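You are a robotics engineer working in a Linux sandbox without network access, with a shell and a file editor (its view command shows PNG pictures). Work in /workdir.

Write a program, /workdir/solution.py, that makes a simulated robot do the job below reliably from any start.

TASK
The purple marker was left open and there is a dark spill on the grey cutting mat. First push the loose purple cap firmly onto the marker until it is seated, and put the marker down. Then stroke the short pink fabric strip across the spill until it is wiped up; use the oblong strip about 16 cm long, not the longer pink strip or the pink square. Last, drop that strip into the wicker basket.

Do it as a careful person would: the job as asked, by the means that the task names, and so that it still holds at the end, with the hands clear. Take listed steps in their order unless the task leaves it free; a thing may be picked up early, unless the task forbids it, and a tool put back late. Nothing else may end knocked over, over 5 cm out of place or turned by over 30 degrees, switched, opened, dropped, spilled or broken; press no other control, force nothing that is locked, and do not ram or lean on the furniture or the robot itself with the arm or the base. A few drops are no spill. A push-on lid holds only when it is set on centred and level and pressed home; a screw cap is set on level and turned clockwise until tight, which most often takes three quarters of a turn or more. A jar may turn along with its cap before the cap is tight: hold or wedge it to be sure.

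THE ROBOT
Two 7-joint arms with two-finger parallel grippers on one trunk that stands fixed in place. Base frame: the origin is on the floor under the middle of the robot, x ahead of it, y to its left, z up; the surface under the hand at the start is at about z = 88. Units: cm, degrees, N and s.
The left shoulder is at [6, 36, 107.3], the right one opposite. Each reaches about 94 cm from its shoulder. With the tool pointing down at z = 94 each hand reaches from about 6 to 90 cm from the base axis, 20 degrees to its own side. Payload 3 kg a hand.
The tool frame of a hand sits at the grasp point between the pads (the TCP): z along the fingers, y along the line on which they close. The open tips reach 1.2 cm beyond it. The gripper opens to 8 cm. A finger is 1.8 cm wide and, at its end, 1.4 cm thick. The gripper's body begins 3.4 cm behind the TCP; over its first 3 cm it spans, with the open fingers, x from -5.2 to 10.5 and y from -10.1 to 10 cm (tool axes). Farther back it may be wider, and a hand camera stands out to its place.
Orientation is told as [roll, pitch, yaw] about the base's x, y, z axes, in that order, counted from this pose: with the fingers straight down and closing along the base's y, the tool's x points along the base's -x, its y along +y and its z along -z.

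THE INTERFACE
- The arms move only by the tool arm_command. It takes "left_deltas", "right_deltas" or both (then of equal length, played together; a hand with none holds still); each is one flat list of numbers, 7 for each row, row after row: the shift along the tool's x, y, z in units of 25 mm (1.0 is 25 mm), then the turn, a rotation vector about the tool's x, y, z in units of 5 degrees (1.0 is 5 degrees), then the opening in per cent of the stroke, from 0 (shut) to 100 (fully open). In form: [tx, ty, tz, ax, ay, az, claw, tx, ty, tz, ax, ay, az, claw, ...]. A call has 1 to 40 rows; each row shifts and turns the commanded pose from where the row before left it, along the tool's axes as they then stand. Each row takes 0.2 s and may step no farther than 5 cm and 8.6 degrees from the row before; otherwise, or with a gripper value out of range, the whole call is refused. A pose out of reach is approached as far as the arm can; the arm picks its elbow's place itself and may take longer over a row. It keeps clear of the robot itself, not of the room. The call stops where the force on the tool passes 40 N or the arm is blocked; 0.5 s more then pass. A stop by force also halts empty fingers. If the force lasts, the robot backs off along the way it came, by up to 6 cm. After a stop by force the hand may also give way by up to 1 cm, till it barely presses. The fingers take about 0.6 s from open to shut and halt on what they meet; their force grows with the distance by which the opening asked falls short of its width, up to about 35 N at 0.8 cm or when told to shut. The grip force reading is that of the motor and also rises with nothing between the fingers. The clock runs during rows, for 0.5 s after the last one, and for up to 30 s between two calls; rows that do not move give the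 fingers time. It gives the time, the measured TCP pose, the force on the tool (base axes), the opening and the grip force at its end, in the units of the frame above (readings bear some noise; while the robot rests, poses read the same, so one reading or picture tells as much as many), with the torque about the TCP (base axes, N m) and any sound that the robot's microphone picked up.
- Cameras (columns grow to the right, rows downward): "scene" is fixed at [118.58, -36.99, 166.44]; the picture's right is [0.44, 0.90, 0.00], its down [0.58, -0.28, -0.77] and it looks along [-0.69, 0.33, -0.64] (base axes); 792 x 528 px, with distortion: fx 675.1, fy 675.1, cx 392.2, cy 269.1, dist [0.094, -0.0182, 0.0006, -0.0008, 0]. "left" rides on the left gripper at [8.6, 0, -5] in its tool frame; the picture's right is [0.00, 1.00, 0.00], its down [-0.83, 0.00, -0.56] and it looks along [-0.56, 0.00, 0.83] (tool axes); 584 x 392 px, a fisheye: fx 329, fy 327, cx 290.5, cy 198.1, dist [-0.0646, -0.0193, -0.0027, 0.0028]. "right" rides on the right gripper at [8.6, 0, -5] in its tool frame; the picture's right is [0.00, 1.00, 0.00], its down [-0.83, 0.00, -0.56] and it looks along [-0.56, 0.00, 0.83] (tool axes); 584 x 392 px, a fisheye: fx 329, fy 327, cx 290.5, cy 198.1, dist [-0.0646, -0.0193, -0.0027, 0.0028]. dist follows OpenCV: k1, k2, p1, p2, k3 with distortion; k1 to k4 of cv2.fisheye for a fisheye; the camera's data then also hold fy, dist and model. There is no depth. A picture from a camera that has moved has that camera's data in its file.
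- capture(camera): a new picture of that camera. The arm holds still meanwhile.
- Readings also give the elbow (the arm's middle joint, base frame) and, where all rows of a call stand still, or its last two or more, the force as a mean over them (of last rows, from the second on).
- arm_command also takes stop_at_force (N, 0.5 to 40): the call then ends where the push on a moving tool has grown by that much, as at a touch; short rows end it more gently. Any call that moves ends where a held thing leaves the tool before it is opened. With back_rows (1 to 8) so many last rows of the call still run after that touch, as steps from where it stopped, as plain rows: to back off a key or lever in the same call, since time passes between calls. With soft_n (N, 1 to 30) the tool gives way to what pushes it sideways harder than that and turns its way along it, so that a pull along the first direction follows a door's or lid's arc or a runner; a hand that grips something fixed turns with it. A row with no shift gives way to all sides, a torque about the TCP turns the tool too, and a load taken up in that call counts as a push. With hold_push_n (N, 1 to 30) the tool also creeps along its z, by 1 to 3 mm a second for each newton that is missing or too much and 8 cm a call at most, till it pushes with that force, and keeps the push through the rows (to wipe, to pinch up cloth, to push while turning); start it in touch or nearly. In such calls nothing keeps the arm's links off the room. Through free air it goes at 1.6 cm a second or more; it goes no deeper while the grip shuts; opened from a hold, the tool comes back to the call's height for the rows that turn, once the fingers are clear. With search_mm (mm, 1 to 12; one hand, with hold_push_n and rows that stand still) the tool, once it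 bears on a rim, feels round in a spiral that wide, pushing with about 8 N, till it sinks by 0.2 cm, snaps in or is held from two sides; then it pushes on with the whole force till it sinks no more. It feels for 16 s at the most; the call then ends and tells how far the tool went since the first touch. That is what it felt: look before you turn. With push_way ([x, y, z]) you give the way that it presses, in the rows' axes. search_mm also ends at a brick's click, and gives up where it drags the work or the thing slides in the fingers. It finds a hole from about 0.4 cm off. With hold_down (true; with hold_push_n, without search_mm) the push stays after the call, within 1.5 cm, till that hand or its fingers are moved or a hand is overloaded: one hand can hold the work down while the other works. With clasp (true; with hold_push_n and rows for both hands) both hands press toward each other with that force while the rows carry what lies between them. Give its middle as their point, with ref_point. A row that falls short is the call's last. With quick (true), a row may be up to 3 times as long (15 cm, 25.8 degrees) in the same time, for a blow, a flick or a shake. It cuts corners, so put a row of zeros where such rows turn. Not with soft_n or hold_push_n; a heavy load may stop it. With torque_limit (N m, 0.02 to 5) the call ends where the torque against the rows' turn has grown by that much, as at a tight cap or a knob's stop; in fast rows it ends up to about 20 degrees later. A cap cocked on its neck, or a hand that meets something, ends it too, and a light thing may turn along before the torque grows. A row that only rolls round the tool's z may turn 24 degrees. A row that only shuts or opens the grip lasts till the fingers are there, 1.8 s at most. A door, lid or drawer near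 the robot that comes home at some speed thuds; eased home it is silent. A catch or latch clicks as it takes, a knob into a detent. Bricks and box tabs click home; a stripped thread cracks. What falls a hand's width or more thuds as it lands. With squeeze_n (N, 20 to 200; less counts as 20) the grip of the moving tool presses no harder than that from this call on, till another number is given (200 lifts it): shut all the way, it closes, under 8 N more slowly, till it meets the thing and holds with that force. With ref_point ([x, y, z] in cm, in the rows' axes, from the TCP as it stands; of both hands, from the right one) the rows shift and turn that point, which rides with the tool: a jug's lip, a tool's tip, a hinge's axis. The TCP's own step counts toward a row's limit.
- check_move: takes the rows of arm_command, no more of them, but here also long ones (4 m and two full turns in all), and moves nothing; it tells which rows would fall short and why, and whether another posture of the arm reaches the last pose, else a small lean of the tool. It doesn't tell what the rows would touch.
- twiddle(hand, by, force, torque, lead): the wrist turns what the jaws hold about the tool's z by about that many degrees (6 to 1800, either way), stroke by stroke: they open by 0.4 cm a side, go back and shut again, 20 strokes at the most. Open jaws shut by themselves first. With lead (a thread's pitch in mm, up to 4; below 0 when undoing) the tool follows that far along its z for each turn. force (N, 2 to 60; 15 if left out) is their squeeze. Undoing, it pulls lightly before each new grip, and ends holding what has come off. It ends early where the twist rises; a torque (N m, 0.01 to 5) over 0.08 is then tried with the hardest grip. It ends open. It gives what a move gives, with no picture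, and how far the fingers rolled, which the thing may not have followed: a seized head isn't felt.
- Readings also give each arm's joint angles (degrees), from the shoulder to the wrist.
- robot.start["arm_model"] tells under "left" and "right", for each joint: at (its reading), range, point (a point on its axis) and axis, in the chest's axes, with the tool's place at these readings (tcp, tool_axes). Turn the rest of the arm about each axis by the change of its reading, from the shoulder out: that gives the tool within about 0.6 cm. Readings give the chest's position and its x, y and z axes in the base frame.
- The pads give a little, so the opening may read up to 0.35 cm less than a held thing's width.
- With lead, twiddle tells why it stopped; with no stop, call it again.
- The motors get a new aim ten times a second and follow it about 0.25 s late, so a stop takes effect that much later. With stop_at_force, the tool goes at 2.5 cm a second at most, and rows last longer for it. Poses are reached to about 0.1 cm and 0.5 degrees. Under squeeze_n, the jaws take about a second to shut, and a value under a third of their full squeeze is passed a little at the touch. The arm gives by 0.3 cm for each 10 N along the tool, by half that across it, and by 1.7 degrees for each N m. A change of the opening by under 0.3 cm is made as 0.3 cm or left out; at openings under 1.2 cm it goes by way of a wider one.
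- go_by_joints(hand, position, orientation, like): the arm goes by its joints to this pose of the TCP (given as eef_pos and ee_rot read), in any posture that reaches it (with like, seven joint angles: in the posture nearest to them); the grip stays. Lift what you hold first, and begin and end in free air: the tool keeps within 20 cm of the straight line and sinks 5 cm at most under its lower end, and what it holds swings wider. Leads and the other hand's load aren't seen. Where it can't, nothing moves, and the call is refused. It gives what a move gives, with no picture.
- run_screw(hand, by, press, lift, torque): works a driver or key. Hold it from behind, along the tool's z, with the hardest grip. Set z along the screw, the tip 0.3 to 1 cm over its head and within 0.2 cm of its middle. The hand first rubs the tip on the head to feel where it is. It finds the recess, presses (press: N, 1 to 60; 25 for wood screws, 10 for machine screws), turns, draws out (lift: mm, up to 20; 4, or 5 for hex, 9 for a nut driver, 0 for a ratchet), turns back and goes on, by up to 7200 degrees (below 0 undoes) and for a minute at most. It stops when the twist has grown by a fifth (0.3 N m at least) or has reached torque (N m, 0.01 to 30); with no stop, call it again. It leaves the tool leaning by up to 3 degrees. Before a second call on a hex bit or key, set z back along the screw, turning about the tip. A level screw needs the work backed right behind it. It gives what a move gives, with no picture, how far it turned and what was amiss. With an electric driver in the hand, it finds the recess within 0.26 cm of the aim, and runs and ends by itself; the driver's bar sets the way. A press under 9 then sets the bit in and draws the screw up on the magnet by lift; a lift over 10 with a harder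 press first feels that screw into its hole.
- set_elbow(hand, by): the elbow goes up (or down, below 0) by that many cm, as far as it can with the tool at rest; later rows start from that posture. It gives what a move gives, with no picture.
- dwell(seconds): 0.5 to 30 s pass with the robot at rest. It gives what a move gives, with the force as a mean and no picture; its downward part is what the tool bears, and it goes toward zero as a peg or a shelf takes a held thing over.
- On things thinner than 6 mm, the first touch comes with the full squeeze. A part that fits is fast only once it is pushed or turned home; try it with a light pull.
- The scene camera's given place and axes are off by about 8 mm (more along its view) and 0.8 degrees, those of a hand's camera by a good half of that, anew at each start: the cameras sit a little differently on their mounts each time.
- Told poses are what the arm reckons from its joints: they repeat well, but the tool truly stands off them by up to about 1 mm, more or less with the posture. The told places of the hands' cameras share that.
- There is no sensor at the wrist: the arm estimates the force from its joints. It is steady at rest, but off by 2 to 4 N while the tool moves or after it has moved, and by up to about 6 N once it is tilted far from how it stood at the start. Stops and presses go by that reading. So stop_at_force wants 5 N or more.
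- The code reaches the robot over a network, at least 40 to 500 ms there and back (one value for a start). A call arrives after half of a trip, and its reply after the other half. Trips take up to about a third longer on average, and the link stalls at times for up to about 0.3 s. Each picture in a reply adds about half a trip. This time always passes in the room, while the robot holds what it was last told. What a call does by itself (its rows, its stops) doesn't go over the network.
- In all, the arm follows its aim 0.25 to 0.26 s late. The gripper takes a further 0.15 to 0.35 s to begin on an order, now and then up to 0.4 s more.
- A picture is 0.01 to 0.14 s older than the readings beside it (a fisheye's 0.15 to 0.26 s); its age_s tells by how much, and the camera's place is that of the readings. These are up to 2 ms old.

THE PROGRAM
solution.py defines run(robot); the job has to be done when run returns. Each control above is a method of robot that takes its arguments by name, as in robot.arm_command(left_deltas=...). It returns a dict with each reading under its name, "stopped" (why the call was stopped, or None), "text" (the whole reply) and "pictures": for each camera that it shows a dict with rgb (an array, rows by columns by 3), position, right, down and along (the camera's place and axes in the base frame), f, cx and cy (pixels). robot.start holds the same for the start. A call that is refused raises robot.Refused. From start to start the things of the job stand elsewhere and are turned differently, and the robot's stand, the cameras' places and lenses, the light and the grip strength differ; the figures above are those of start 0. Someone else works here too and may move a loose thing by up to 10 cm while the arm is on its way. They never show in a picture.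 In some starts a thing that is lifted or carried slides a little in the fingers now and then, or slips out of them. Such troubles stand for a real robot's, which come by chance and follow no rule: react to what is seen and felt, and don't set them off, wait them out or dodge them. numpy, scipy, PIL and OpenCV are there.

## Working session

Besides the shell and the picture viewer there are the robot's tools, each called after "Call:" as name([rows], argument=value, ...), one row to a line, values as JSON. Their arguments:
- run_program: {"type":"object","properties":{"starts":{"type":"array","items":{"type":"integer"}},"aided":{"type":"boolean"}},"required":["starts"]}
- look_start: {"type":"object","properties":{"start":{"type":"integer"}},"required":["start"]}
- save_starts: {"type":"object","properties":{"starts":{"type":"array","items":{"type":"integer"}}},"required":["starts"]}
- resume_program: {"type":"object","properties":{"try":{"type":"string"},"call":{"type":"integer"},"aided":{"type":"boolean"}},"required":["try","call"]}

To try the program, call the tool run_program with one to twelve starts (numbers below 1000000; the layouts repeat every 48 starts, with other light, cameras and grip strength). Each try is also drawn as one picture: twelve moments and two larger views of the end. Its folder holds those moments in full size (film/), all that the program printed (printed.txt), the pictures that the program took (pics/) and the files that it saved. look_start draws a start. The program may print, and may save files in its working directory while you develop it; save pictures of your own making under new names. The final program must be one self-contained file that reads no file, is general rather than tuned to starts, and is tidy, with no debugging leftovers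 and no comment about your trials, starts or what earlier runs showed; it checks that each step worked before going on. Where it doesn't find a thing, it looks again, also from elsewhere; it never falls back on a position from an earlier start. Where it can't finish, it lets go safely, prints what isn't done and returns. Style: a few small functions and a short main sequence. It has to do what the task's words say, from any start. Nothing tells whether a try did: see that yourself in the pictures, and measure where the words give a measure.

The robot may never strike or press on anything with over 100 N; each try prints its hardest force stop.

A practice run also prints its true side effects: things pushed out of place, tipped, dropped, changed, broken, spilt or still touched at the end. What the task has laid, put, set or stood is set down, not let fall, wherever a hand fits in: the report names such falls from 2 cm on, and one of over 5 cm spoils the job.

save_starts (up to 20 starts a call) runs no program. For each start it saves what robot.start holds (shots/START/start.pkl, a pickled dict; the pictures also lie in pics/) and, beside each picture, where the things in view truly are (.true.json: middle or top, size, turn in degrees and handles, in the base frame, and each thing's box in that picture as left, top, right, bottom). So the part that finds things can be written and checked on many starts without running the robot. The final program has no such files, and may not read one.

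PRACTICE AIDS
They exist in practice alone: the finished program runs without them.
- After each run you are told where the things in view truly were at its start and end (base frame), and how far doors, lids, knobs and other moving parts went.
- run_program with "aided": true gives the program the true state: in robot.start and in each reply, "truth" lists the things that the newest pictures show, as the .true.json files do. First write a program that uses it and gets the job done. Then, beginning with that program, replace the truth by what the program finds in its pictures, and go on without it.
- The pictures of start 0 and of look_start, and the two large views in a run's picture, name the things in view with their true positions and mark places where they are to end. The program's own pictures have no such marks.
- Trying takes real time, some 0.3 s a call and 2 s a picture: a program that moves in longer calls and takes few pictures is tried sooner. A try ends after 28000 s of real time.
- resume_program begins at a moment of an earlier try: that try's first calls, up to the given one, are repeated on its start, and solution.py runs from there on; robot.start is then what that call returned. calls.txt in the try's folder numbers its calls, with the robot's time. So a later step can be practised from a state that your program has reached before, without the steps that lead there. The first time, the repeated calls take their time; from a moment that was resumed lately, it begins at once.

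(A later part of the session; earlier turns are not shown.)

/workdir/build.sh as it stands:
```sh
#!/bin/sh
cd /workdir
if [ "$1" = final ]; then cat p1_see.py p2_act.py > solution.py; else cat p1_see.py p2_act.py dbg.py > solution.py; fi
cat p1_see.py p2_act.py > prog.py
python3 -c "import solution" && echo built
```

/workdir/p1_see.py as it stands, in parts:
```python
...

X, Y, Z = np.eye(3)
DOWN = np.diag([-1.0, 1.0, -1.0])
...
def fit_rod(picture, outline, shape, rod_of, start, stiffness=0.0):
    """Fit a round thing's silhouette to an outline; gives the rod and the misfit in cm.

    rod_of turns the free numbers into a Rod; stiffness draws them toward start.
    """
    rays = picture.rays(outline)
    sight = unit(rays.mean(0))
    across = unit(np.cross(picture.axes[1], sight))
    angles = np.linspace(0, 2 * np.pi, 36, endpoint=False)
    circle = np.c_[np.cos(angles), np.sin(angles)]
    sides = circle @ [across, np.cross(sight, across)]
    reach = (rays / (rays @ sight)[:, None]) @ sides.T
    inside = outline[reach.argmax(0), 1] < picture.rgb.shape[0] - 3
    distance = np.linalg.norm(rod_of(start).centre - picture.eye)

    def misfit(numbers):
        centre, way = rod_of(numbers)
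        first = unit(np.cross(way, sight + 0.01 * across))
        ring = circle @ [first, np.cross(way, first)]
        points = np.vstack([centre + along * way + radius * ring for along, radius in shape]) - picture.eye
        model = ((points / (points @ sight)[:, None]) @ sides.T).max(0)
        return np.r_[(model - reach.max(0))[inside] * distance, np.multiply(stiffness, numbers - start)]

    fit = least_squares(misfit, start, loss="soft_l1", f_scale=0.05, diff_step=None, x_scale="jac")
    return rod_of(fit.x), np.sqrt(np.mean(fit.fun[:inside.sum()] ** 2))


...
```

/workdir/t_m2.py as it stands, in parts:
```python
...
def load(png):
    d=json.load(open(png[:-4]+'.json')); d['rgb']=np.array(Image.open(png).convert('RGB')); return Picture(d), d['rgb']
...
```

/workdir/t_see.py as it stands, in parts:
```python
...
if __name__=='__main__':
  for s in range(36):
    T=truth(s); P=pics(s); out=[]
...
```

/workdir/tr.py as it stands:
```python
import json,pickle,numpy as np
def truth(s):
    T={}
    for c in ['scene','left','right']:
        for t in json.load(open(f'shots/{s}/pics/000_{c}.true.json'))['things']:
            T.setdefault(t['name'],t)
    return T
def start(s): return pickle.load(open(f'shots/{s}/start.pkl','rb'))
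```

```bash
cd /workdir && sed -i 's/for s in range(36):/for s in range(int(sys.argv[1]),int(sys.argv[2])):/' t_see.py && python3 t_see.py 96 116
```

```text
96 s: M 1.4 -2 C 1.1s S 1.4 P 2.0 B 0.6 -0 0.00 | l: M   -    C  -   S 0.4 P 0.8 B   -    0.00 | r: M 0.9  1 C 1.2s S 1.2 P 0.3 B 1.8  1 0.00
97 s: M 3.8 -3 C 4.4s S 4.4 P 4.4 B 1.3  0 0.00 | l: M   -    C11.0l S 0.2 P 0.9 B   -    0.00 | r: M   -    C  -   S 0.7 P 1.3 B 0.4  0 0.00
98 s: M 4.0 -1 C 3.4l S 4.4 P 4.8 B 2.6 -1 0.00 | l: M 0.2 -1 C 0.4s S 0.1 P 0.9 B   -    0.00 | r: M 0.5 -0 C 0.4s S 0.4 P 1.1 B 0.7  0 0.00
99 s: M 2.1  0 C 2.4s S 1.5 P 2.7 B 4.2  0 0.00 | l: M 0.1 -0 C 0.2s S 0.3 P 0.6 B   -    0.00 | r: M   -    C168.4l S 0.5 P 0.8 B 1.6 -1 0.00
100 s: M 1.2 -1 C 2.1l S 1.5 P 1.8 B 1.8  0 0.00 | l: M   -    C10.7l S 0.3 P 0.7 B   -    0.00 | r: M 0.2 -1 C 0.2s S 0.2 P 1.1 B 0.6  2 0.00
101 s: M 1.8  1 C 1.8s S 2.0 P 2.6 B 3.0  1 0.00 | l: M 0.5  1 C  -   S 0.7 P 0.9 B   -    0.00 | r: M   -    C  -   S 0.5 P 1.2 B   -    0.00
102 s: M 1.7 -1 C 2.0s S 0.9 P 1.4 B 1.5 -1 0.00 | l: M 0.1 -1 C 0.2s S 0.4 P 0.6 B   -    0.00 | r: M 0.2 -0 C 0.1s S 0.3 P 1.0 B 0.8 -2 0.00
103 s: M 1.7 -0 C 1.7s S 1.8 P 2.6 B 2.4 -0 0.00 | l: M   -    C  -   S 0.3 P 0.8 B   -    0.00 | r: M 0.4 -0 C 0.6s S 0.6 P 0.4 B 0.7  3 0.00
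104 s: M 1.6 -1 C 1.6s S 1.5 P 2.6 B 8.1 84 0.00 | l: M   -    C  -   S 0.9 P 1.4 B   -    0.00 | r: M 0.2 -0 C 1.0l S 1.0 P 1.1 B 1.1 -2 0.00
105 s: M 1.7 -1 C 1.8s S 2.1 P 2.8 B 1.8  0 0.00 | l: M   -    C  -   S 0.4 P 0.8 B   -    0.00 | r: M 0.5  0 C 0.6s S 1.0 P 0.5 B 0.9  1 0.00
106 s: M 2.9  1 C 2.8s S 1.6 P 1.8 B 2.2  1 0.00 | l: M 0.4  1 C 0.6s S 0.4 P 0.7 B   -    0.00 | r: M   -    C  -   S 0.3 P 0.9 B   -    0.00
107 s: M 1.6 -0 C 1.5s S 1.6 P 1.3 B 0.8  0 0.00 | l: M   -    C  -   S 0.3 P 1.1 B   -    0.00 | r: M   -    C  -   S 0.5 P 1.0 B   -    0.00
108 s: M 0.5 -1 C 0.5s S 0.1 P 0.9 B 7.4  4 0.00 | l: M   -    C  -   S 0.4 P 0.9 B   -    0.00 | r: M   -    C 0.4s S 0.5 P 0.8 B   -    0.00
109 s: M 0.9 -1 C 0.4s S 0.7 P 0.9 B 0.5  0 0.00 | l: M 0.1 -0 C  -   S 0.2 P 0.7 B   -    0.00 | r: M   -    C  -   S 0.4 P 1.1 B   -    0.00
110 s: M 3.8 -0 C 4.2s S 3.0 P 4.2 B 6.3 -2 0.00 | l: M 0.3 -1 C 0.1s S 0.4 P 1.0 B   -    0.00 | r: M   -    C  -   S 0.5 P 1.2 B 0.6 -1 0.00
111 s: M 0.7  1 C 0.9s S 0.6 P 1.5 B 1.4  0 0.00 | l: M 0.2 -0 C 0.0s S 0.4 P 0.8 B   -    0.00 | r: M   -    C  -   S 0.8 P 0.9 B   -    0.00
112 s: M 1.5  0 C 1.7s S 1.7 P 2.2 B 2.0 -1 0.00 | l: M 0.2 -1 C  -   S 0.7 P 0.6 B   -    0.00 | r: M 0.4  0 C 0.6s S 0.6 P 0.7 B 0.1  0 0.00
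113 s: M 1.3  1 C 2.5l S 1.7 P 1.3 B 0.2  0 0.00 | l: M 0.1 -1 C 0.2s S 0.1 P 0.9 B   -    0.00 | r: M   -    C 0.3s S 0.2 P 0.7 B   -    0.00
114 s: M 2.3  1 C 2.4s S 1.9 P 2.8 B 2.4  0 0.00 | l: M   -    C  -   S 0.3 P 0.7 B   -    0.00 | r: M 0.5 -1 C 1.2l S 0.5 P 1.3 B 0.2  0 0.00
115 s: M 1.3 -1 C 1.3s S 0.2 P 0.2 B 0.7  0 0.00 | l: M   -    C10.8s S 0.2 P 0.8 B   -    0.00 | r: M   -    C  -   S 0.6 P 1.3 B   -    0.00
0.19402837753295898
```

```bash
cd /workdir && ./build.sh final && awk 'length>120{print FILENAME": "FNR": "length}' solution.py; python3 -m pyflakes solution.py 2>&1 | head; python3 - <<'E'
import ast,re
s=open('solution.py').read(); t=ast.parse(s)
names=[n.name for n in ast.walk(t) if isinstance(n,(ast.FunctionDef,ast.ClassDef))]
for n in t.body:
    if isinstance(n,ast.Assign):
        names+=[x.id for tg in n.targets for x in ast.walk(tg) if isinstance(x,ast.Name)]
    if isinstance(n,(ast.Import,ast.ImportFrom)): names+=[a.asname or a.name for a in n.names]
print([n for n in names if len(re.findall(r'\b'+n+r'\b',s))<2])
E
wc solution.py; grep -n "open(\|truth\|pickle" solution.py
```

```text
built
python3.13: No module named pyflakes
['run', 'X']
  840  4423 36536 solution.py
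```

```bash
cd /workdir && sed -i 's/^X, Y, Z = np.eye(3)/Y, Z = np.eye(3)[1:]/; s/, diff_step=None, x_scale/, x_scale/' p1_see.py && grep -n '\bX\b' p1_see.py p2_act.py dbg.py; ./build.sh final && md5sum solution.py
```

```text
built
ebfd218aa57af5e126971f331b112e47  solution.py
```

Call:
run_program(starts=[36,37,38,39,40,41])

```text
start 36: the program ran to its end; ended at 299 s after 139 calls; force stops 0; side effects: none; picture: runs/029_start36/film.png
truly, at the start (base frame, cm): purple fabric marker middle [45.1, 10.3, 88.5], turned -96.0 degrees; short pink fabric strip middle [82.4, 9.4, 88.3], its own corners [[80.7, 17.8, 88.3], [77.8, 2.1, 88.3], [84.0, 1.0, 88.3], [87.0, 16.7, 88.3]], 100% lying open; wicker basket middle [45.3, -13.0, 93.5], turned 80.0 degrees; purple marker cap middle [41.8, 20.7, 89.8], turned -96.0 degrees; thread tension dial middle [71.3, -35.1, 112.3], turned to 90.0 degrees (shut 0.0, open 180.0); green dotted scrap middle [44.3, -17.9, 88.8], its own corners [[47.7, -20.6, 88.9], [45.8, -13.9, 88.9], [41.0, -15.1, 88.8], [42.9, -21.9, 88.8]], 100% lying open; red dotted scrap middle [45.1, -7.8, 88.8], its own corners [[44.4, -12.1, 88.8], [49.3, -7.1, 88.9], [45.8, -3.5, 88.8], [40.9, -8.5, 88.8]], 100% lying open; start and stop key middle [71.9, -34.5, 105.5], slid to -0.0 (shut 0.0, open 0.3); backstitch key middle [71.7, -36.9, 105.5], slid to -0.0 (shut 0.0, open 0.3); blue star square middle [57.3, -15.1, 88.0], its own corners [[51.7, -9.2, 88.0], [51.5, -20.6, 88.0], [62.8, -20.9, 88.0], [63.0, -9.5, 88.0]], 100% lying open; pink flower square middle [55.3, -29.0, 88.0], its own corners [[51.1, -22.1, 88.0], [48.5, -33.2, 88.0], [59.6, -35.8, 88.0], [62.1, -24.7, 88.0]], 100% lying open
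truly, at the end (base frame, cm): purple fabric marker middle [43.2, 14.5, 88.6], turned -96.0 degrees; short pink fabric strip middle [43.9, -12.8, 89.6], its own corners [[38.9, -11.6, 88.9], [41.0, -16.6, 88.8], [43.4, -16.5, 88.9], [42.3, -12.9, 88.8]], 44% lying open; wicker basket middle [45.3, -13.0, 93.5], turned 80.0 degrees; green dotted scrap middle [44.4, -17.9, 88.9], its own corners [[47.7, -20.6, 88.9], [45.8, -13.9, 88.9], [41.0, -15.2, 88.8], [42.9, -21.9, 88.8]], 100% lying open; red dotted scrap middle [45.2, -7.7, 88.8], its own corners [[44.5, -12.0, 88.8], [49.4, -6.9, 88.9], [45.8, -3.4, 88.8], [41.0, -8.5, 88.8]], 100% lying open; blue star square middle [57.3, -15.1, 88.0], its own corners [[51.7, -9.2, 88.0], [51.5, -20.6, 88.0], [62.8, -20.9, 88.0], [63.0, -9.5, 88.0]], 100% lying open; pink flower square middle [55.3, -29.0, 88.0], its own corners [[51.1, -22.1, 88.0], [48.5, -33.2, 88.0], [59.6, -35.8, 88.0], [62.1, -24.7, 88.0]], 100% lying open; bobbin middle [69.1, -21.8, 88.6], turned -96.0 degrees; bobbin cover middle [69.4, -35.9, 95.5], slid to 0.0 (shut 0.0, open 3.4); purple marker cap middle [48.9, 14.0, 88.6], turned 85.0 degrees; bobbin middle [71.3, -36.1, 94.7], turned -96.0 degrees; bobbin middle [73.1, -23.4, 88.6], turned -96.0 degrees
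truly, parts that move: thread tension dial turns from 0 (shut) to 180 (open) degrees: 90 at the start, 90 to 90 on the way, 90 at the end; start and stop key slides from 0 (shut) to 3 (open) mm: -0 at the start, -0 to -0 on the way, -0 at the end; backstitch key slides from 0 (shut) to 3 (open) mm: -0 at the start, -0 to -0 on the way, -0 at the end; sewing speed slider slides from 0 (shut) to 44 (open) mm: 0 at the start, 0 to 0 on the way, 0 at the end; stitch length dial turns from 0 (shut) to 180 (open) degrees: 60 at the start, 60 to 60 on the way, 60 at the end; bobbin winder shaft turns from 0 (shut) to 360 (open) degrees: 0 at the start, 0 to 0 on the way, 0 at the end; bobbin winder lever slides from 0 (shut) to 12 (open) mm: 0 at the start, 0 to 0 on the way, 0 at the end; feed dog switch slides from 0 (shut) to 20 (open) mm: 0 at the start, 0 to 0 on the way, 0 at the end
Trying to cap the marker and put it down: it lay where the hand could not take it.
Trying to cap the marker and put it down: a held thing slipped out of the fingers.
Trying to cap the marker and put it down: a held thing slipped out of the fingers.
Trying to cap the marker and put it down: a held thing slipped out of the fingers.
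Done.

start 37: the program ran to its end; ended at 192 s after 97 calls; force stops 0; side effects: none; picture: runs/029_start37/film.png
truly, at the start (base frame, cm): purple fabric marker middle [43.0, 14.0, 88.5], turned -84.0 degrees; short pink fabric strip middle [79.6, 20.9, 88.3], its own corners [[76.3, 28.7, 88.3], [76.7, 12.7, 88.3], [83.0, 12.9, 88.3], [82.6, 29.0, 88.3]], 100% lying open; wicker basket middle [45.5, -28.5, 93.5], turned -104.0 degrees; thread tension dial middle [78.0, -24.9, 112.3], turned to 90.0 degrees (shut 0.0, open 180.0); thread take-up lever middle [79.6, -28.5, 114.1], slid to 0.0 (shut -0.1, open 4.0); start and stop key middle [78.6, -24.3, 105.5], slid to -0.0 (shut 0.0, open 0.3); purple marker cap middle [37.6, 23.5, 89.8], turned -84.0 degrees; green dotted scrap middle [46.7, -23.7, 88.8], its own corners [[43.6, -20.7, 88.8], [45.0, -27.6, 88.8], [49.9, -26.7, 88.9], [48.5, -19.8, 88.8]], 100% lying open; backstitch key middle [78.8, -26.7, 105.5], slid to -0.0 (shut 0.0, open 0.3); blue star square middle [60.2, -8.3, 88.0], its own corners [[53.5, -3.7, 88.0], [55.6, -14.9, 88.0], [66.8, -12.8, 88.0], [64.6, -1.7, 88.0]], 100% lying open; pink flower square middle [61.1, -22.3, 88.0], its own corners [[55.5, -16.4, 88.0], [55.3, -27.8, 88.0], [66.7, -28.1, 88.0], [66.9, -16.7, 88.0]], 100% lying open; red dotted scrap middle [45.3, -33.7, 88.8], its own corners [[46.3, -29.5, 88.8], [41.0, -34.1, 88.8], [44.3, -37.9, 88.8], [49.5, -33.3, 88.9]], 100% lying open
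truly, at the end (base frame, cm): purple fabric marker middle [40.8, 13.9, 88.6], turned -84.0 degrees; short pink fabric strip middle [44.8, -28.9, 89.4], its own corners [[41.3, -27.9, 88.9], [40.6, -28.9, 88.8], [44.8, -29.5, 88.8], [47.3, -27.7, 88.9]], 34% lying open; wicker basket middle [45.5, -28.5, 93.5], turned -104.0 degrees; green dotted scrap middle [46.7, -23.7, 88.8], its own corners [[43.6, -20.7, 88.8], [45.0, -27.6, 88.8], [49.9, -26.7, 88.9], [48.5, -19.8, 88.8]], 100% lying open; red dotted scrap middle [45.3, -33.7, 88.9], its own corners [[46.3, -29.5, 88.8], [41.0, -34.1, 88.8], [44.2, -37.9, 88.8], [49.5, -33.4, 88.9]], 100% lying open; thread tension dial middle [78.0, -24.9, 112.3], turned to 90.0 degrees (shut 0.0, open 180.0); pink flower square middle [61.1, -22.3, 88.0], its own corners [[55.5, -16.4, 88.0], [55.3, -27.8, 88.0], [66.7, -28.1, 88.0], [66.9, -16.7, 88.0]], 100% lying open; sewing speed slider middle [79.8, -41.2, 112.6], slid to 0.0 (shut 0.0, open 4.4); bobbin cover middle [76.3, -26.1, 95.5], slid to 0.0 (shut 0.0, open 3.4); blue star square middle [60.2, -8.3, 88.0], its own corners [[53.5, -3.7, 88.0], [55.6, -14.9, 88.0], [66.8, -12.8, 88.0], [64.6, -1.7, 88.0]], 100% lying open; needle bar middle [82.9, -25.5, 102.9], slid to 0.0 (shut 0.0, open 3.0); bobbin middle [78.3, -25.9, 94.7], turned -84.0 degrees; feed dog switch middle [75.9, -36.7, 92.8], slid to 0.0 (shut 0.0, open 2.0); blue and cream quilt unit middle [70.3, 64.8, 88.3], its own corners [[56.2, 68.9, 88.3], [57.5, 58.0, 88.3], [83.9, 60.8, 88.3], [82.7, 71.6, 88.3]], 100% lying open; clear quilting ruler middle [66.9, 71.1, 88.5], turned -84.0 degrees; presser foot middle [84.0, -25.3, 97.3], slid to -0.0 (shut 0.0, open 0.4)
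truly, parts that move: thread tension dial turns from 0 (shut) to 180 (open) degrees: 90 at the start, 90 to 90 on the way, 90 at the end; thread take-up lever slides from -1 (shut) to 40 (open) mm: 0 at the start, 0 to 0 on the way, 0 at the end; start and stop key slides from 0 (shut) to 3 (open) mm: -0 at the start, -0 to -0 on the way, -0 at the end; backstitch key slides from 0 (shut) to 3 (open) mm: -0 at the start, -0 to -0 on the way, -0 at the end; sewing speed slider slides from 0 (shut) to 44 (open) mm: 0 at the start, 0 to 0 on the way, 0 at the end; stitch length dial turns from 0 (shut) to 180 (open) degrees: 60 at the start, 60 to 60 on the way, 60 at the end; bobbin winder shaft turns from 0 (shut) to 360 (open) degrees: 0 at the start, 0 to 0 on the way, 0 at the end; bobbin winder lever slides from 0 (shut) to 12 (open) mm: 0 at the start, 0 to 0 on the way, 0 at the end
Trying to cap the marker and put it down: a held thing slipped out of the fingers.
Done.

start 38: the program ran to its end; ended at 54 s after 34 calls; force stops 0; side effects: marker/cap tipped; marker/cap is still touched; picture: runs/029_start38/film.png
truly, at the start (base frame, cm): purple fabric marker middle [44.5, 3.4, 88.5], turned -93.0 degrees; short pink fabric strip middle [81.7, 4.2, 88.3], its own corners [[79.6, 12.5, 88.3], [77.4, -3.3, 88.3], [83.7, -4.1, 88.3], [86.0, 11.8, 88.3]], 100% lying open; wicker basket middle [44.5, -49.8, 93.5], turned 37.0 degrees; thread tension dial middle [72.7, -40.7, 112.3], turned to 90.0 degrees (shut 0.0, open 180.0); thread take-up lever middle [73.6, -44.5, 114.1], slid to 0.0 (shut -0.1, open 4.0); start and stop key middle [73.3, -40.1, 105.5], slid to -0.0 (shut 0.0, open 0.3); backstitch key middle [73.2,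 -42.5, 105.5], slid to -0.0 (shut 0.0, open 0.3); blue star square middle [57.7, -21.4, 88.0], its own corners [[51.9, -15.8, 88.0], [52.2, -27.2, 88.0], [63.6, -27.0, 88.0], [63.2, -15.6, 88.0]], 100% lying open; pink flower square middle [56.4, -35.3, 88.0], its own corners [[51.9, -28.7, 88.0], [49.8, -39.9, 88.0], [61.0, -42.0, 88.0], [63.0, -30.8, 88.0]], 100% lying open; needle bar middle [77.3, -42.0, 102.9], slid to 0.0 (shut 0.0, open 3.0); bobbin cover middle [70.8, -41.6, 95.5], slid to 0.0 (shut 0.0, open 3.4); sewing speed slider middle [71.8, -57.1, 112.6], slid to 0.0 (shut 0.0, open 4.4); purple marker cap middle [40.6, 13.7, 89.8], turned -93.0 degrees; presser bar middle [79.1, -42.1, 102.3], slid to 0.8 (shut 0.0, open 0.8); red dotted scrap middle [47.9, -46.0, 88.9], its own corners [[44.4, -48.6, 88.8], [51.4, -48.3, 88.9], [51.3, -43.3, 88.9], [44.3, -43.6, 88.9]], 100% lying open; bobbin middle [72.8, -41.7, 94.7], turned -93.0 degrees
truly, at the end (base frame, cm): purple fabric marker middle [44.5, 3.4, 88.5], turned -93.0 degrees; short pink fabric strip middle [81.7, 4.2, 88.3], its own corners [[79.6, 12.5, 88.3], [77.4, -3.3, 88.3], [83.7, -4.1, 88.3], [86.0, 11.8, 88.3]], 100% lying open; wicker basket middle [44.5, -49.8, 93.5], turned 37.0 degrees; purple marker cap middle [39.5, 32.6, 95.9], turned 14.0 degrees; sewing speed slider middle [71.8, -57.1, 112.6], slid to 0.0 (shut 0.0, open 4.4); thread tension dial middle [72.7, -40.7, 112.3], turned to 90.0 degrees (shut 0.0, open 180.0); red dotted scrap middle [47.9, -46.0, 88.9], its own corners [[44.4, -48.6, 88.8], [51.4, -48.3, 88.9], [51.3, -43.3, 88.9], [44.3, -43.6, 88.9]], 100% lying open; green dotted scrap middle [40.4, -52.8, 88.8], its own corners [[41.0, -57.1, 88.8],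 [44.3, -50.9, 88.8], [39.9, -48.5, 88.8], [36.6, -54.7, 88.8]], 100% lying open; backstitch key middle [73.2, -42.5, 105.5], slid to -0.0 (shut 0.0, open 0.3); start and stop key middle [73.3, -40.1, 105.5], slid to -0.0 (shut 0.0, open 0.3); bobbin winder shaft middle [75.8, -68.9, 117.4], turned to 0.0 degrees (shut 0.0, open 360.0); thread spool middle [79.7, -61.6, 119.8], turned -93.0 degrees; feed dog switch middle [68.7, -52.0, 92.8], slid to 0.0 (shut 0.0, open 2.0); bobbin cover middle [70.8, -41.6, 95.5], slid to 0.0 (shut 0.0, open 3.4); bobbin winder lever middle [75.7, -71.8, 118.0], slid to 0.0 (shut 0.0, open 1.2); pink flower square middle [56.4, -35.3, 88.0], its own corners [[51.9, -28.7, 88.0], [49.8, -39.9, 88.0], [61.0, -42.0, 88.0], [63.0, -30.8, 88.0]], 100% lying open
truly, parts that move: thread tension dial turns from 0 (shut) to 180 (open) degrees: 90 at the start, 90 to 90 on the way, 90 at the end; thread take-up lever slides from -1 (shut) to 40 (open) mm: 0 at the start, 0 to 0 on the way, 0 at the end; start and stop key slides from 0 (shut) to 3 (open) mm: -0 at the start, -0 to -0 on the way, -0 at the end; backstitch key slides from 0 (shut) to 3 (open) mm: -0 at the start, -0 to -0 on the way, -0 at the end; needle bar slides from 0 (shut) to 30 (open) mm: 0 at the start, 0 to 0 on the way, 0 at the end; bobbin cover slides from 0 (shut) to 34 (open) mm: 0 at the start, 0 to 0 on the way, 0 at the end; sewing speed slider slides from 0 (shut) to 44 (open) mm: 0 at the start, 0 to 0 on the way, 0 at the end; presser bar slides from 0 (shut) to 8 (open) mm: 8 at the start, 8 to 8 on the way, 8 at the end
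Trying to cap the marker and put it down: a held thing slipped out of the fingers.
Trying to cap the marker and put it down: the left hand did not get where it should.
Trying to cap the marker and put it down: the left hand did not get where it should.
Trying to cap the marker and put it down: the left hand did not get where it should.
Trying to cap the marker and put it down: the left hand did not get where it should.
Trying to cap the marker and put it down: the left hand did not get where it should.
Trying to cap the marker and put it down: the left hand did not get where it should.
Trying to cap the marker and put it down: the left hand did not get where it should.
Trying to cap the marker and put it down: the left hand did not get where it should.
Trying to cap the marker and put it down: the left hand did not get where it should.
Not done: cap the marker and put it down; wipe up the spill; drop the strip into the basket

start 39: the program ran to its end; ended at 166 s after 82 calls; force stops 0; side effects: none; picture: runs/029_start39/film.png
truly, at the start (base frame, cm): purple fabric marker middle [40.3, 2.7, 88.5], turned -95.0 degrees; short pink fabric strip middle [77.5, 2.6, 88.3], its own corners [[75.7, 10.9, 88.3], [73.1, -4.9, 88.3], [79.3, -5.8, 88.3], [82.0, 10.0, 88.3]], 100% lying open; wicker basket middle [47.9, -50.3, 93.5], turned -85.0 degrees; thread tension dial middle [67.4, -42.1, 112.3], turned to 90.0 degrees (shut 0.0, open 180.0); thread take-up lever middle [68.3, -45.9, 114.1], slid to 0.0 (shut -0.1, open 4.0); start and stop key middle [68.1, -41.6, 105.5], slid to -0.0 (shut 0.0, open 0.3); backstitch key middle [67.9, -44.0, 105.5], slid to -0.0 (shut 0.0, open 0.3); purple marker cap middle [36.7, 13.0, 89.8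], turned -95.0 degrees; sewing speed slider middle [66.1, -58.5, 112.6], slid to 0.0 (shut 0.0, open 4.4); needle bar middle [72.1, -43.6, 102.9], slid to 0.0 (shut 0.0, open 3.0); presser bar middle [73.8, -43.6, 102.3], slid to 0.8 (shut 0.0, open 0.8); bobbin cover middle [65.5, -43.0, 95.5], slid to 0.0 (shut 0.0, open 3.4); bobbin middle [67.5, -43.1, 94.7], turned -95.0 degrees; pink flower square middle [51.3, -36.4, 88.0], its own corners [[46.9, -29.6, 88.0], [44.6, -40.7, 88.0], [55.7, -43.1, 88.0], [58.0, -32.0, 88.0]], 100% lying open; blue star square middle [53.0, -22.5, 88.0], its own corners [[47.2, -16.7, 88.0], [47.3, -28.1, 88.0], [58.6, -28.2, 88.0], [58.6, -16.8, 88.0]], 100% lying open; thread spool middle [73.9, -63.2, 119.8], turned -95.0 degrees
truly, at the end (base frame, cm): purple fabric marker middle [37.7, 2.7, 88.6], turned -94.0 degrees; short pink fabric strip middle [48.5, -52.3, 89.4], its own corners [[45.7, -49.2, 88.9], [44.2, -50.6, 88.9], [50.3, -50.9, 88.9], [51.7, -47.9, 88.9]], 50% lying open; wicker basket middle [47.9, -50.3, 93.5], turned -85.0 degrees; thread take-up lever middle [68.3, -45.9, 114.1], slid to 0.0 (shut -0.1, open 4.0); thread tension dial middle [67.4, -42.1, 112.3], turned to 90.0 degrees (shut 0.0, open 180.0); backstitch key middle [67.9, -44.0, 105.5], slid to -0.0 (shut 0.0, open 0.3); start and stop key middle [68.1, -41.6, 105.5], slid to -0.0 (shut 0.0, open 0.3); stitch length dial middle [63.3, -70.3, 103.0], turned to 60.0 degrees (shut 0.0, open 180.0); bobbin cover middle [65.5, -43.0, 95.5], slid to 0.0 (shut 0.0, open 3.4); feed dog switch middle [63.1, -53.3, 92.8], slid to 0.0 (shut 0.0, open 2.0); sewing machine middle [72.2, -57.1, 105.7], turned -95.0 degrees; green dotted scrap middle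 [47.5, -45.1, 88.9], its own corners [[43.6, -43.2, 88.9], [47.0, -49.3, 88.9], [51.4, -47.0, 88.9], [48.0, -40.9, 88.9]], 100% lying open; red dotted scrap middle [49.3, -55.3, 88.8], its own corners [[48.9, -51.0, 88.9], [45.4, -57.0, 88.8], [49.6, -59.6, 88.8], [53.2, -53.6, 88.9]], 100% lying open; bobbin middle [67.5, -43.1, 94.7], turned -95.0 degrees; presser foot middle [73.2, -43.6, 97.3], slid to -0.0 (shut 0.0, open 0.4); pink flower square middle [51.3, -36.4, 88.0], its own corners [[46.9, -29.6, 88.0], [44.6, -40.7, 88.0], [55.7, -43.1, 88.0], [58.0, -32.0, 88.0]], 100% lying open
truly, parts that move: thread tension dial turns from 0 (shut) to 180 (open) degrees: 90 at the start, 90 to 90 on the way, 90 at the end; thread take-up lever slides from -1 (shut) to 40 (open) mm: 0 at the start, 0 to 0 on the way, 0 at the end; start and stop key slides from 0 (shut) to 3 (open) mm: -0 at the start, -0 to -0 on the way, -0 at the end; backstitch key slides from 0 (shut) to 3 (open) mm: -0 at the start, -0 to -0 on the way, -0 at the end; sewing speed slider slides from 0 (shut) to 44 (open) mm: 0 at the start, 0 to 0 on the way, 0 at the end; needle bar slides from 0 (shut) to 30 (open) mm: 0 at the start, 0 to 0 on the way, 0 at the end; presser bar slides from 0 (shut) to 8 (open) mm: 8 at the start, 8 to 8 on the way, 8 at the end; bobbin cover slides from 0 (shut) to 34 (open) mm: 0 at the start, 0 to 0 on the way, 0 at the end
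Done.

start 40: the program ran to its end; ended at 287 s after 150 calls; force stops 0; side effects: none; picture: runs/029_start40/film.png
truly, at the start (base frame, cm): purple fabric marker middle [40.6, 8.0, 88.5], turned -93.0 degrees; short pink fabric strip middle [77.8, 8.9, 88.3], its own corners [[75.8, 17.2, 88.3], [73.6, 1.4, 88.3], [79.9, 0.6, 88.3], [82.1, 16.5, 88.3]], 100% lying open; wicker basket middle [40.3, -20.7, 93.5], turned -44.0 degrees; thread tension dial middle [69.0, -36.1, 112.3], turned to 90.0 degrees (shut 0.0, open 180.0); thread take-up lever middle [69.9, -39.8, 114.1], slid to 0.0 (shut -0.1, open 4.0); start and stop key middle [69.6, -35.5, 105.5], slid to -0.0 (shut 0.0, open 0.3); backstitch key middle [69.5, -37.9, 105.5], slid to -0.0 (shut 0.0, open 0.3); red dotted scrap middle [44.7, -23.5, 88.9], its own corners [[41.5, -20.5, 88.9], [42.9, -27.4, 88.9], [47.8, -26.5, 88.9], [46.4, -19.6, 88.9]], 100% lying open; green dotted scrap middle [36.7, -17.2, 88.8], its own corners [[32.6, -18.5, 88.8], [39.2, -20.7, 88.9], [40.9, -16.0, 88.9], [34.2, -13.8, 88.8]], 100% lying open; purple marker cap middle [36.7, 18.2, 89.8], turned -93.0 degrees; blue star square middle [54.0, -16.8, 88.0], its own corners [[48.1, -11.2, 88.0], [48.5, -22.6, 88.0], [59.8, -22.3, 88.0], [59.5, -10.9, 88.0]], 100% lying open; pink flower square middle [52.7, -30.7, 88.0], its own corners [[48.1, -24.1, 88.0], [46.1, -35.3, 88.0], [57.3, -37.4, 88.0], [59.3, -26.2, 88.0]], 100% lying open; needle bar middle [73.7, -37.4, 102.9], slid to 0.0 (shut 0.0, open 3.0); blue and cream quilt unit middle [75.6, 53.8, 88.3], its own corners [[62.3, 60.0, 88.3], [61.9, 49.1, 88.3], [88.4, 47.7, 88.3], [88.9, 58.5, 88.3]], 100% lying open; bobbin cover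 middle [67.1, -37.0, 95.5], slid to 0.0 (shut 0.0, open 3.4); presser bar middle [75.4, -37.4, 102.3], slid to 0.8 (shut 0.0, open 0.8)
truly, at the end (base frame, cm): purple fabric marker middle [38.3, 8.0, 88.6], turned -93.0 degrees; short pink fabric strip middle [40.0, -22.7, 89.4], its own corners [[37.3, -17.8, 88.9], [38.5, -23.2, 89.6], [40.4, -26.3, 88.9], [38.5, -21.3, 89.1]], 39% lying open; wicker basket middle [40.3, -20.7, 93.5], turned -44.0 degrees; red dotted scrap middle [44.7, -23.5, 88.9], its own corners [[41.5, -20.5, 88.9], [43.0, -27.4, 88.9], [47.9, -26.4, 88.9], [46.4, -19.6, 88.9]], 100% lying open; green dotted scrap middle [36.7, -17.1, 88.8], its own corners [[32.5, -18.5, 88.8], [39.2, -20.6, 88.9], [40.8, -15.8, 88.9], [34.1, -13.7, 88.8]], 100% lying open; thread tension dial middle [69.0, -36.1, 112.3], turned to 90.0 degrees (shut 0.0, open 180.0); thread take-up lever middle [69.9, -39.8, 114.1], slid to 0.0 (shut -0.1, open 4.0); blue star square middle [54.0, -16.8, 88.0], its own corners [[48.1, -11.2, 88.0], [48.5, -22.6, 88.0], [59.8, -22.3, 88.0], [59.5, -10.9, 88.0]], 100% lying open; pink flower square middle [52.7, -30.7, 88.0], its own corners [[48.1, -24.1, 88.0], [46.1, -35.3, 88.0], [57.3, -37.4, 88.0], [59.3, -26.2, 88.0]], 100% lying open; bobbin cover middle [67.1, -37.0, 95.5], slid to 0.0 (shut 0.0, open 3.4); bobbin middle [66.1, -22.9, 88.6], turned -93.0 degrees; bobbin middle [69.1, -37.1, 94.7], turned -93.0 degrees; purple marker cap middle [44.0, 7.6, 88.6], turned 86.0 degrees; bobbin middle [70.3, -24.3, 88.6], turned -93.0 degrees; clear quilting ruler middle [73.2, 60.5, 88.5], turned -93.0 degrees; presser foot middle [74.8, -37.4, 97.3], slid to -0.0 (shut 0.0, open 0.4)
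truly, parts that move: thread tension dial turns from 0 (shut) to 180 (open) degrees: 90 at the start, 90 to 90 on the way, 90 at the end; thread take-up lever slides from -1 (shut) to 40 (open) mm: 0 at the start, 0 to 0 on the way, 0 at the end; start and stop key slides from 0 (shut) to 3 (open) mm: -0 at the start, -0 to -0 on the way, -0 at the end; backstitch key slides from 0 (shut) to 3 (open) mm: -0 at the start, -0 to -0 on the way, -0 at the end; needle bar slides from 0 (shut) to 30 (open) mm: 0 at the start, 0 to 0 on the way, 0 at the end; bobbin cover slides from 0 (shut) to 34 (open) mm: 0 at the start, 0 to 0 on the way, 0 at the end; presser bar slides from 0 (shut) to 8 (open) mm: 8 at the start, 8 to 8 on the way, 8 at the end; sewing speed slider slides from 0 (shut) to 44 (open) mm: 0 at the start, 0 to 0 on the way, 0 at the end
Trying to cap the marker and put it down: a held thing slipped out of the fingers.
Trying to cap the marker and put it down: it is not between the fingers.
Trying to cap the marker and put it down: a held thing slipped out of the fingers.
Done.

start 41: the program ran to its end; ended at 182 s after 99 calls; force stops 0; side effects: none; picture: runs/029_start41/film.png
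truly, at the start (base frame, cm): purple fabric marker middle [45.2, 5.5, 88.5], turned -96.0 degrees; short pink fabric strip middle [82.4, 4.6, 88.3], its own corners [[80.8, 13.0, 88.3], [77.8, -2.7, 88.3], [84.0, -3.9, 88.3], [87.0, 11.9, 88.3]], 100% lying open; wicker basket middle [40.5, -47.9, 93.5], turned 129.0 degrees; thread tension dial middle [71.3, -39.9, 112.3], turned to 90.0 degrees (shut 0.0, open 180.0); thread take-up lever middle [72.1, -43.7, 114.1], slid to 0.0 (shut -0.1, open 4.0); start and stop key middle [72.0, -39.3, 105.5], slid to -0.0 (shut 0.0, open 0.3); backstitch key middle [71.7, -41.7, 105.5], slid to -0.0 (shut 0.0, open 0.3); needle bar middle [75.9, -41.4, 102.9], slid to 0.0 (shut 0.0, open 3.0); presser bar middle [77.6, -41.5, 102.3], slid to 0.8 (shut 0.0, open 0.8); bobbin cover middle [69.4, -40.7, 95.5], slid to 0.0 (shut 0.0, open 3.4); sewing speed slider middle [69.6, -56.2, 112.6], slid to 0.0 (shut 0.0, open 4.4); presser foot middle [77.1, -41.5, 97.3], slid to -0.0 (shut 0.0, open 0.4); bobbin middle [71.4, -40.9, 94.7], turned -96.0 degrees; purple marker cap middle [41.8, 15.9, 89.8], turned -96.0 degrees; bobbin middle [69.1, -26.6, 88.6], turned -96.0 degrees; blue star square middle [57.3, -19.9, 88.0], its own corners [[51.7, -14.0, 88.0], [51.5, -25.4, 88.0], [62.9, -25.7, 88.0], [63.1, -14.3, 88.0]], 100% lying open
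truly, at the end (base frame, cm): purple fabric marker middle [42.8, 5.5, 88.6], turned 83.0 degrees; short pink fabric strip middle [40.6, -47.6, 89.6], its own corners [[37.6, -45.2, 88.9], [36.6, -48.2, 88.8], [41.6, -48.1, 89.0], [42.9, -46.9, 88.8]], 42% lying open; wicker basket middle [40.5, -47.9, 93.5], turned 129.0 degrees; green dotted scrap middle [43.5, -51.9, 88.8], its own corners [[47.9, -51.3, 88.8], [41.6, -48.1, 88.9], [39.2, -52.5, 88.8], [45.5, -55.7, 88.8]], 100% lying open; red dotted scrap middle [36.3, -44.5, 88.8], its own corners [[39.0, -48.0, 88.8], [38.6, -41.0, 88.8], [33.6, -41.1, 88.8], [34.0, -48.1, 88.8]], 100% lying open; backstitch key middle [71.7, -41.7, 105.5], slid to -0.0 (shut 0.0, open 0.3); start and stop key middle [72.0, -39.3, 105.5], slid to -0.0 (shut 0.0, open 0.3); feed dog switch middle [66.8, -51.0, 92.8], slid to 0.0 (shut 0.0, open 2.0); pink flower square middle [55.4, -33.8, 88.0], its own corners [[51.1, -26.9, 88.0], [48.5, -38.0, 88.0], [59.6, -40.6, 88.0], [62.1, -29.5, 88.0]], 100% lying open; bobbin cover middle [69.4, -40.7, 95.5], slid to 0.0 (shut 0.0, open 3.4); thread spool middle [77.3, -61.1, 119.8], turned -96.0 degrees; needle bar middle [75.9, -41.4, 102.9], slid to 0.0 (shut 0.0, open 3.0); sewing machine middle [75.7, -54.9, 105.7], turned -96.0 degrees; bobbin middle [71.4, -40.9, 94.7], turned -96.0 degrees; presser foot middle [77.1, -41.5, 97.3], slid to -0.0 (shut 0.0, open 0.4)
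truly, parts that move: thread tension dial turns from 0 (shut) to 180 (open) degrees: 90 at the start, 90 to 90 on the way, 90 at the end; thread take-up lever slides from -1 (shut) to 40 (open) mm: 0 at the start, 0 to 0 on the way, 0 at the end; start and stop key slides from 0 (shut) to 3 (open) mm: -0 at the start, -0 to -0 on the way, -0 at the end; backstitch key slides from 0 (shut) to 3 (open) mm: -0 at the start, -0 to -0 on the way, -0 at the end; needle bar slides from 0 (shut) to 30 (open) mm: 0 at the start, 0 to 0 on the way, 0 at the end; presser bar slides from 0 (shut) to 8 (open) mm: 8 at the start, 8 to 8 on the way, 8 at the end; bobbin cover slides from 0 (shut) to 34 (open) mm: 0 at the start, 0 to 0 on the way, 0 at the end; sewing speed slider slides from 0 (shut) to 44 (open) mm: 0 at the start, 0 to 0 on the way, 0 at the end
Trying to cap the marker and put it down: it is not between the fingers.
Done.
```

```bash
cd /workdir && ls runs/029_start38 runs/029_start38/pics && cut -c1-420 runs/029_start38/calls.txt
```

```text
runs/029_start38:
calls.txt
film
film.png
pics
printed.txt
solution.py

runs/029_start38/pics:
000_left.json
000_left.png
000_right.json
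000_right.png
000_scene.json
000_scene.png
003_left.json
003_left.png
007_left.json
007_left.png
010_left.json
010_left.png
013_left.json
013_left.png
021_left.json
021_left.png
024_left.json
024_left.png
028_left.json
028_left.png
1 2.6 s arm_command
2 4.6 s arm_command
3 5.1 s capture
4 6.5 s arm_command
5 8.5 s arm_command
6 8.9 s capture
7 10.6 s arm_command
8 11.0 s capture
9 12.3 s arm_command
10 15.5 s arm_command
11 16.0 s capture
12 17.8 s arm_command
13 19.1 s arm_command
14 20.7 s arm_command
15 21.8 s arm_command
16 23.7 s arm_command
17 24.1 s capture
18 31.3 s arm_command
19 31.7 s capture
20 33.1 s arm_command
21 36.8 s arm_command
22 37.2 s capture
23 39.0 s arm_command
24 40.5 s arm_command
25 43.0 s arm_command
26 44.3 s arm_command
27 45.4 s arm_command
28 46.6 s arm_command
29 47.8 s arm_command
30 49.0 s arm_command
31 50.0 s arm_command
32 51.2 s arm_command
33 52.3 s arm_command
34 53.5 s arm_command
```

View /workdir/runs/029_start38/film.png

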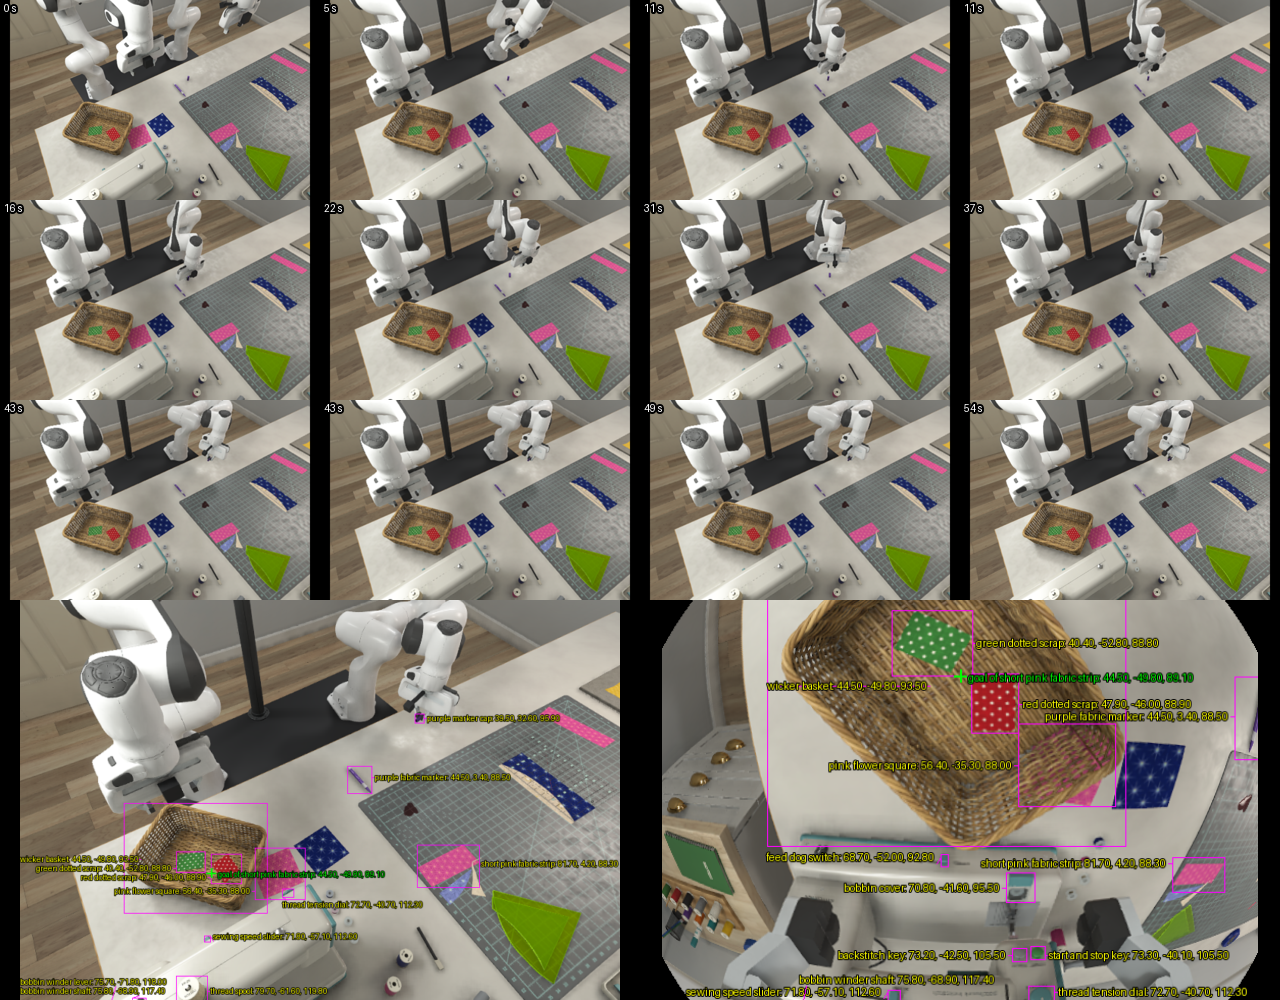

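```bash
cd /workdir && cat dbg.py && cat lg.sh && cat x5.py
```

```text
# ======== development logging (not part of the final program)
import traceback as _tb, sys as _sys, time as _time
_run = run
_CLAW = 100.
_NAMES = {'purple marker cap': 'cap', 'purple fabric marker': 'mk', 'short pink fabric strip': 'strip', 'wicker basket': 'bask'}

def _f(v, n=2):
    if isinstance(v, str): return v
    if isinstance(v, tuple) and hasattr(v, '_fields'): return '(' + ' '.join(_f(x, n) for x in v) + ')'
    if isinstance(v, tuple): return ' '.join(_f(x, n) for x in v[:2])
    if v is None: return 'None'
    return str(np.round(np.asarray(v, float), n).tolist()).replace(' ', '')

class _Spy:
    def __init__(s, robot):
        s._r, s.start, s.Refused, s.n, s.last = robot, robot.start, robot.Refused, 0, robot.start
        s.log = open('log.txt', 'w'); s.truth(robot.start)
        if 'scene' not in (robot.start.get('pictures') or {}) or 'left_eef_pos' not in robot.start:
            s.start = dict(robot.arm_command(left_deltas=[0, 0, -1.5, 0, 0, 0, _CLAW] * 4, right_deltas=[0, 0, 0, 0, 0, 0, 100.] * 4)); s.last = s.start
            s.start['pictures'] = {c: robot.capture(camera=c)['pictures'][c] for c in ('left', 'right', 'scene')}
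    def w(s, *a):
        s.log.write(' '.join(map(str, a)) + '\n'); s.log.flush()
    def truth(s, r):
        out = []
        for t in r.get('truth', []):
            if t['name'] in _NAMES: out.append('%s %s y%s t%s' % (_NAMES[t['name']], _f(t['centre']), t.get('yaw'), t.get('tilt')))
            if 'offcut' in t['name']: s.w('      # OFF', t['name'][:4], t['centre'], [v for k, v in t.items() if 'corner' in k])
        if out: s.w('      TRUE', ' | '.join(out))
    def __getattr__(s, name):
        def call(**kw):
            who = '>'.join(f.name for f in _tb.extract_stack()[:-1] if f.name not in ('run', 'call', 'play', 'move', '<module>', 'look', 'wrapper'))
            who = who[who.find('>', max(0, who.find('_go'))) + 1:] if '_go' in who else who
            r = getattr(s._r, name)(**kw); s.n += 1
            if name == 'capture':
                s.w(s.n, 'capture', kw['camera'], who); s.truth(r)
            elif name == 'arm_command':
                s.last = r
                h = 'left' if 'left_deltas' in kw else 'right'
                extra = [l for l in r['text'].split('\n') if l and not l.startswith(('left_', 'right_', 'chest', 'clock', 'left joints', 'right joints', 'truth'))]
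                s.w(s.n, 't%.1f' % r['clock'], h[0].upper(), who, 'rows', len(kw[h + '_deltas']) // 7, {k: v for k, v in kw.items() if 'deltas' not in k and k != 'push_way'} or '',
                    _f(r[h + '_eef_pos']), _f(r[h + '_ee_rot'], 1), 'F', _f(r[h + '_wrist_force'], 1), 'gap', r['left_finger_gap'], r['right_finger_gap'], 'gf', r[h + '_gripper_force'],
                    'q', _f(r[h + '_joint angles'], 0).replace('.0', ''), '; '.join(e[:150] for e in extra))
                s.w('      #', r['left_eef_pos'], r['left_ee_rot'], r['right_eef_pos'], r['right_ee_rot'])
            else:
                s.w(s.n, name, r.get('text'))
            return r
        return call

def _go(spy):
    _run(spy)

def run(robot):
    spy = _Spy(robot)
    def wrap(name):
        fn = globals()[name]
        def wrapper(*a, **k):
            t = _time.process_time(); r = fn(*a, **k); spy.w('      ->', name, _f(r), '%.1fs' % (_time.process_time() - t)); return r
        globals()[name] = wrapper
        return name, fn
    saved = [wrap(n) for n in list(globals()) if n.startswith('see_') or n in ('camera_shift', 'shows_purple')]
    import builtins
    globals()['print'] = lambda *a: (spy.w('!!', *a), builtins.print('[%d t%.0f]' % (spy.n, spy.last['clock']), *a))
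    try:
        _go(spy)
    except Exception:
        spy.w(_tb.format_exc()); builtins.print(_tb.format_exc()[-700:])
    finally:
        globals().update(saved)
#!/bin/sh
# lg.sh RUN FROM TO : log excerpt
grep -v '^      #' /workdir/runs/$1/log.txt | awk -v a=$2 -v b=$3 '/^[0-9]+ /{n=$1} n+0>=a+0 && n+0<=b+0' | sed -e 's/stopped in row [0-9]* ([a-z]* hand): the force on the tool changed.*/TOUCH/' -e 's/ yNone tNone//' -e 's/close_marker>//' -e 's/ | strip.* | bask[^|]*/ /' -e 's/ q \[[^]]*\]//' | cut -c1-${4:-300}


_CLAW = 0.
_sh = [[-0.41,-0.56,-0.33], [-0.2,0.38,0.13]]
def camera_shift(*a): return np.array(_sh.pop(0))
def _run(robot):
    readings = dict(robot.start)
    job = SimpleNamespace(left=Arm(robot, "left", readings), right=Arm(robot, "right", readings), capped=False, used=False)
    job.left.opening = 0; job.held_cap = Rod(1.1 * Z, Z); job.left.origin = (np.array([40, 18, 90.9]), tool())
    job.cap = Rod(np.array([40, 18, 89.8]), -Z)
    job.basket = see_basket(Picture(robot.start['pictures']['scene']))
    job.marker = job.home = Rod(np.array([43.5, 6.1, 88.55]), X)
    for _ in range(5):
        try:
            close_marker(job); print('capped'); break
        except Failed as e: print(e)
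```

```bash
cd /workdir && cp solution.py final_v1.py && cat > solution.py <<'E'
import json
def run(robot):
    print(robot.start['text'])
    r = robot.check_move(left_deltas=[0,1.5,0,0,0,0,0]*3)
    print(r['text'])
E
python3 - <<'E'
import pickle
d=pickle.load(open('/workdir/shots/0/start.pkl','rb'))
for h in ('left','right'):
    print(h, d['arm_model'][h])
E
```

```text
left {'at': [2.06, -20.4, 3.82, 118.83, 1.36, 81.54, 5.45], 'range': [[-164.0, 164.0], [-99.0, 99.0], [-164.0, 164.0], [6.0, 174.0], [-164.0, 164.0], [-33.0, 179.0], [-209.0, 119.0]], 'point': [[6.0, 36.0, 0.0], [6.0, 36.0, 0.0], [-5.01, 36.4, 29.62], [2.68, 35.57, 32.49], [41.69, 31.66, 34.99], [41.69, 31.66, 34.99], [50.44, 30.82, 24.29]], 'axis': [[0.0, 0.0, -1.0], [0.0359, 0.9994, 0.0], [0.3483, -0.0125, -0.9373], [0.0983, 0.9949, 0.0232], [-0.9846, 0.0938, 0.1473], [0.0948, 0.9955, -0.0002], [0.0003, 0.0001, 1.0]], 'slides': [False, False, False, False, False, False, False], 'tcp': [50.44, 30.82, 14.29], 'tool_axes': [[-1.0, -0.0002, 0.0003], [-0.0002, 1.0, -0.0001], [-0.0003, -0.0001, -1.0]]}
right {'at': [17.13, -12.15, 7.83, 102.98, 1.64, 89.06, 24.75], 'range': [[-164.0, 164.0], [-99.0, 99.0], [-164.0, 164.0], [6.0, 174.0], [-164.0, 164.0], [-33.0, 179.0], [-209.0, 119.0]], 'point': [[6.0, -36.0, 0.0], [6.0, -36.0, 0.0], [-0.36, -37.96, 30.89], [6.95, -34.53, 32.61], [41.84, -18.18, 40.23], [41.84, -18.18, 40.23], [49.83, -14.5, 29.53]], 'axis': [[0.0, 0.0, 1.0], [-0.2945, 0.9557, 0.0], [-0.2012, -0.062, 0.9776], [-0.419, 0.9075, -0.0287], [0.908, 0.4187, -0.0163], [-0.4187, 0.9081, -0.0001], [0.0001, -0.0001, -1.0]], 'slides': [False, False, False, False, False, False, False], 'tcp': [49.83, -14.5, 19.53], 'tool_axes': [[-1.0, -0.0001, -0.0001], [-0.0001, 1.0, -0.0001], [0.0001, -0.0001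, -1.0]]}
```

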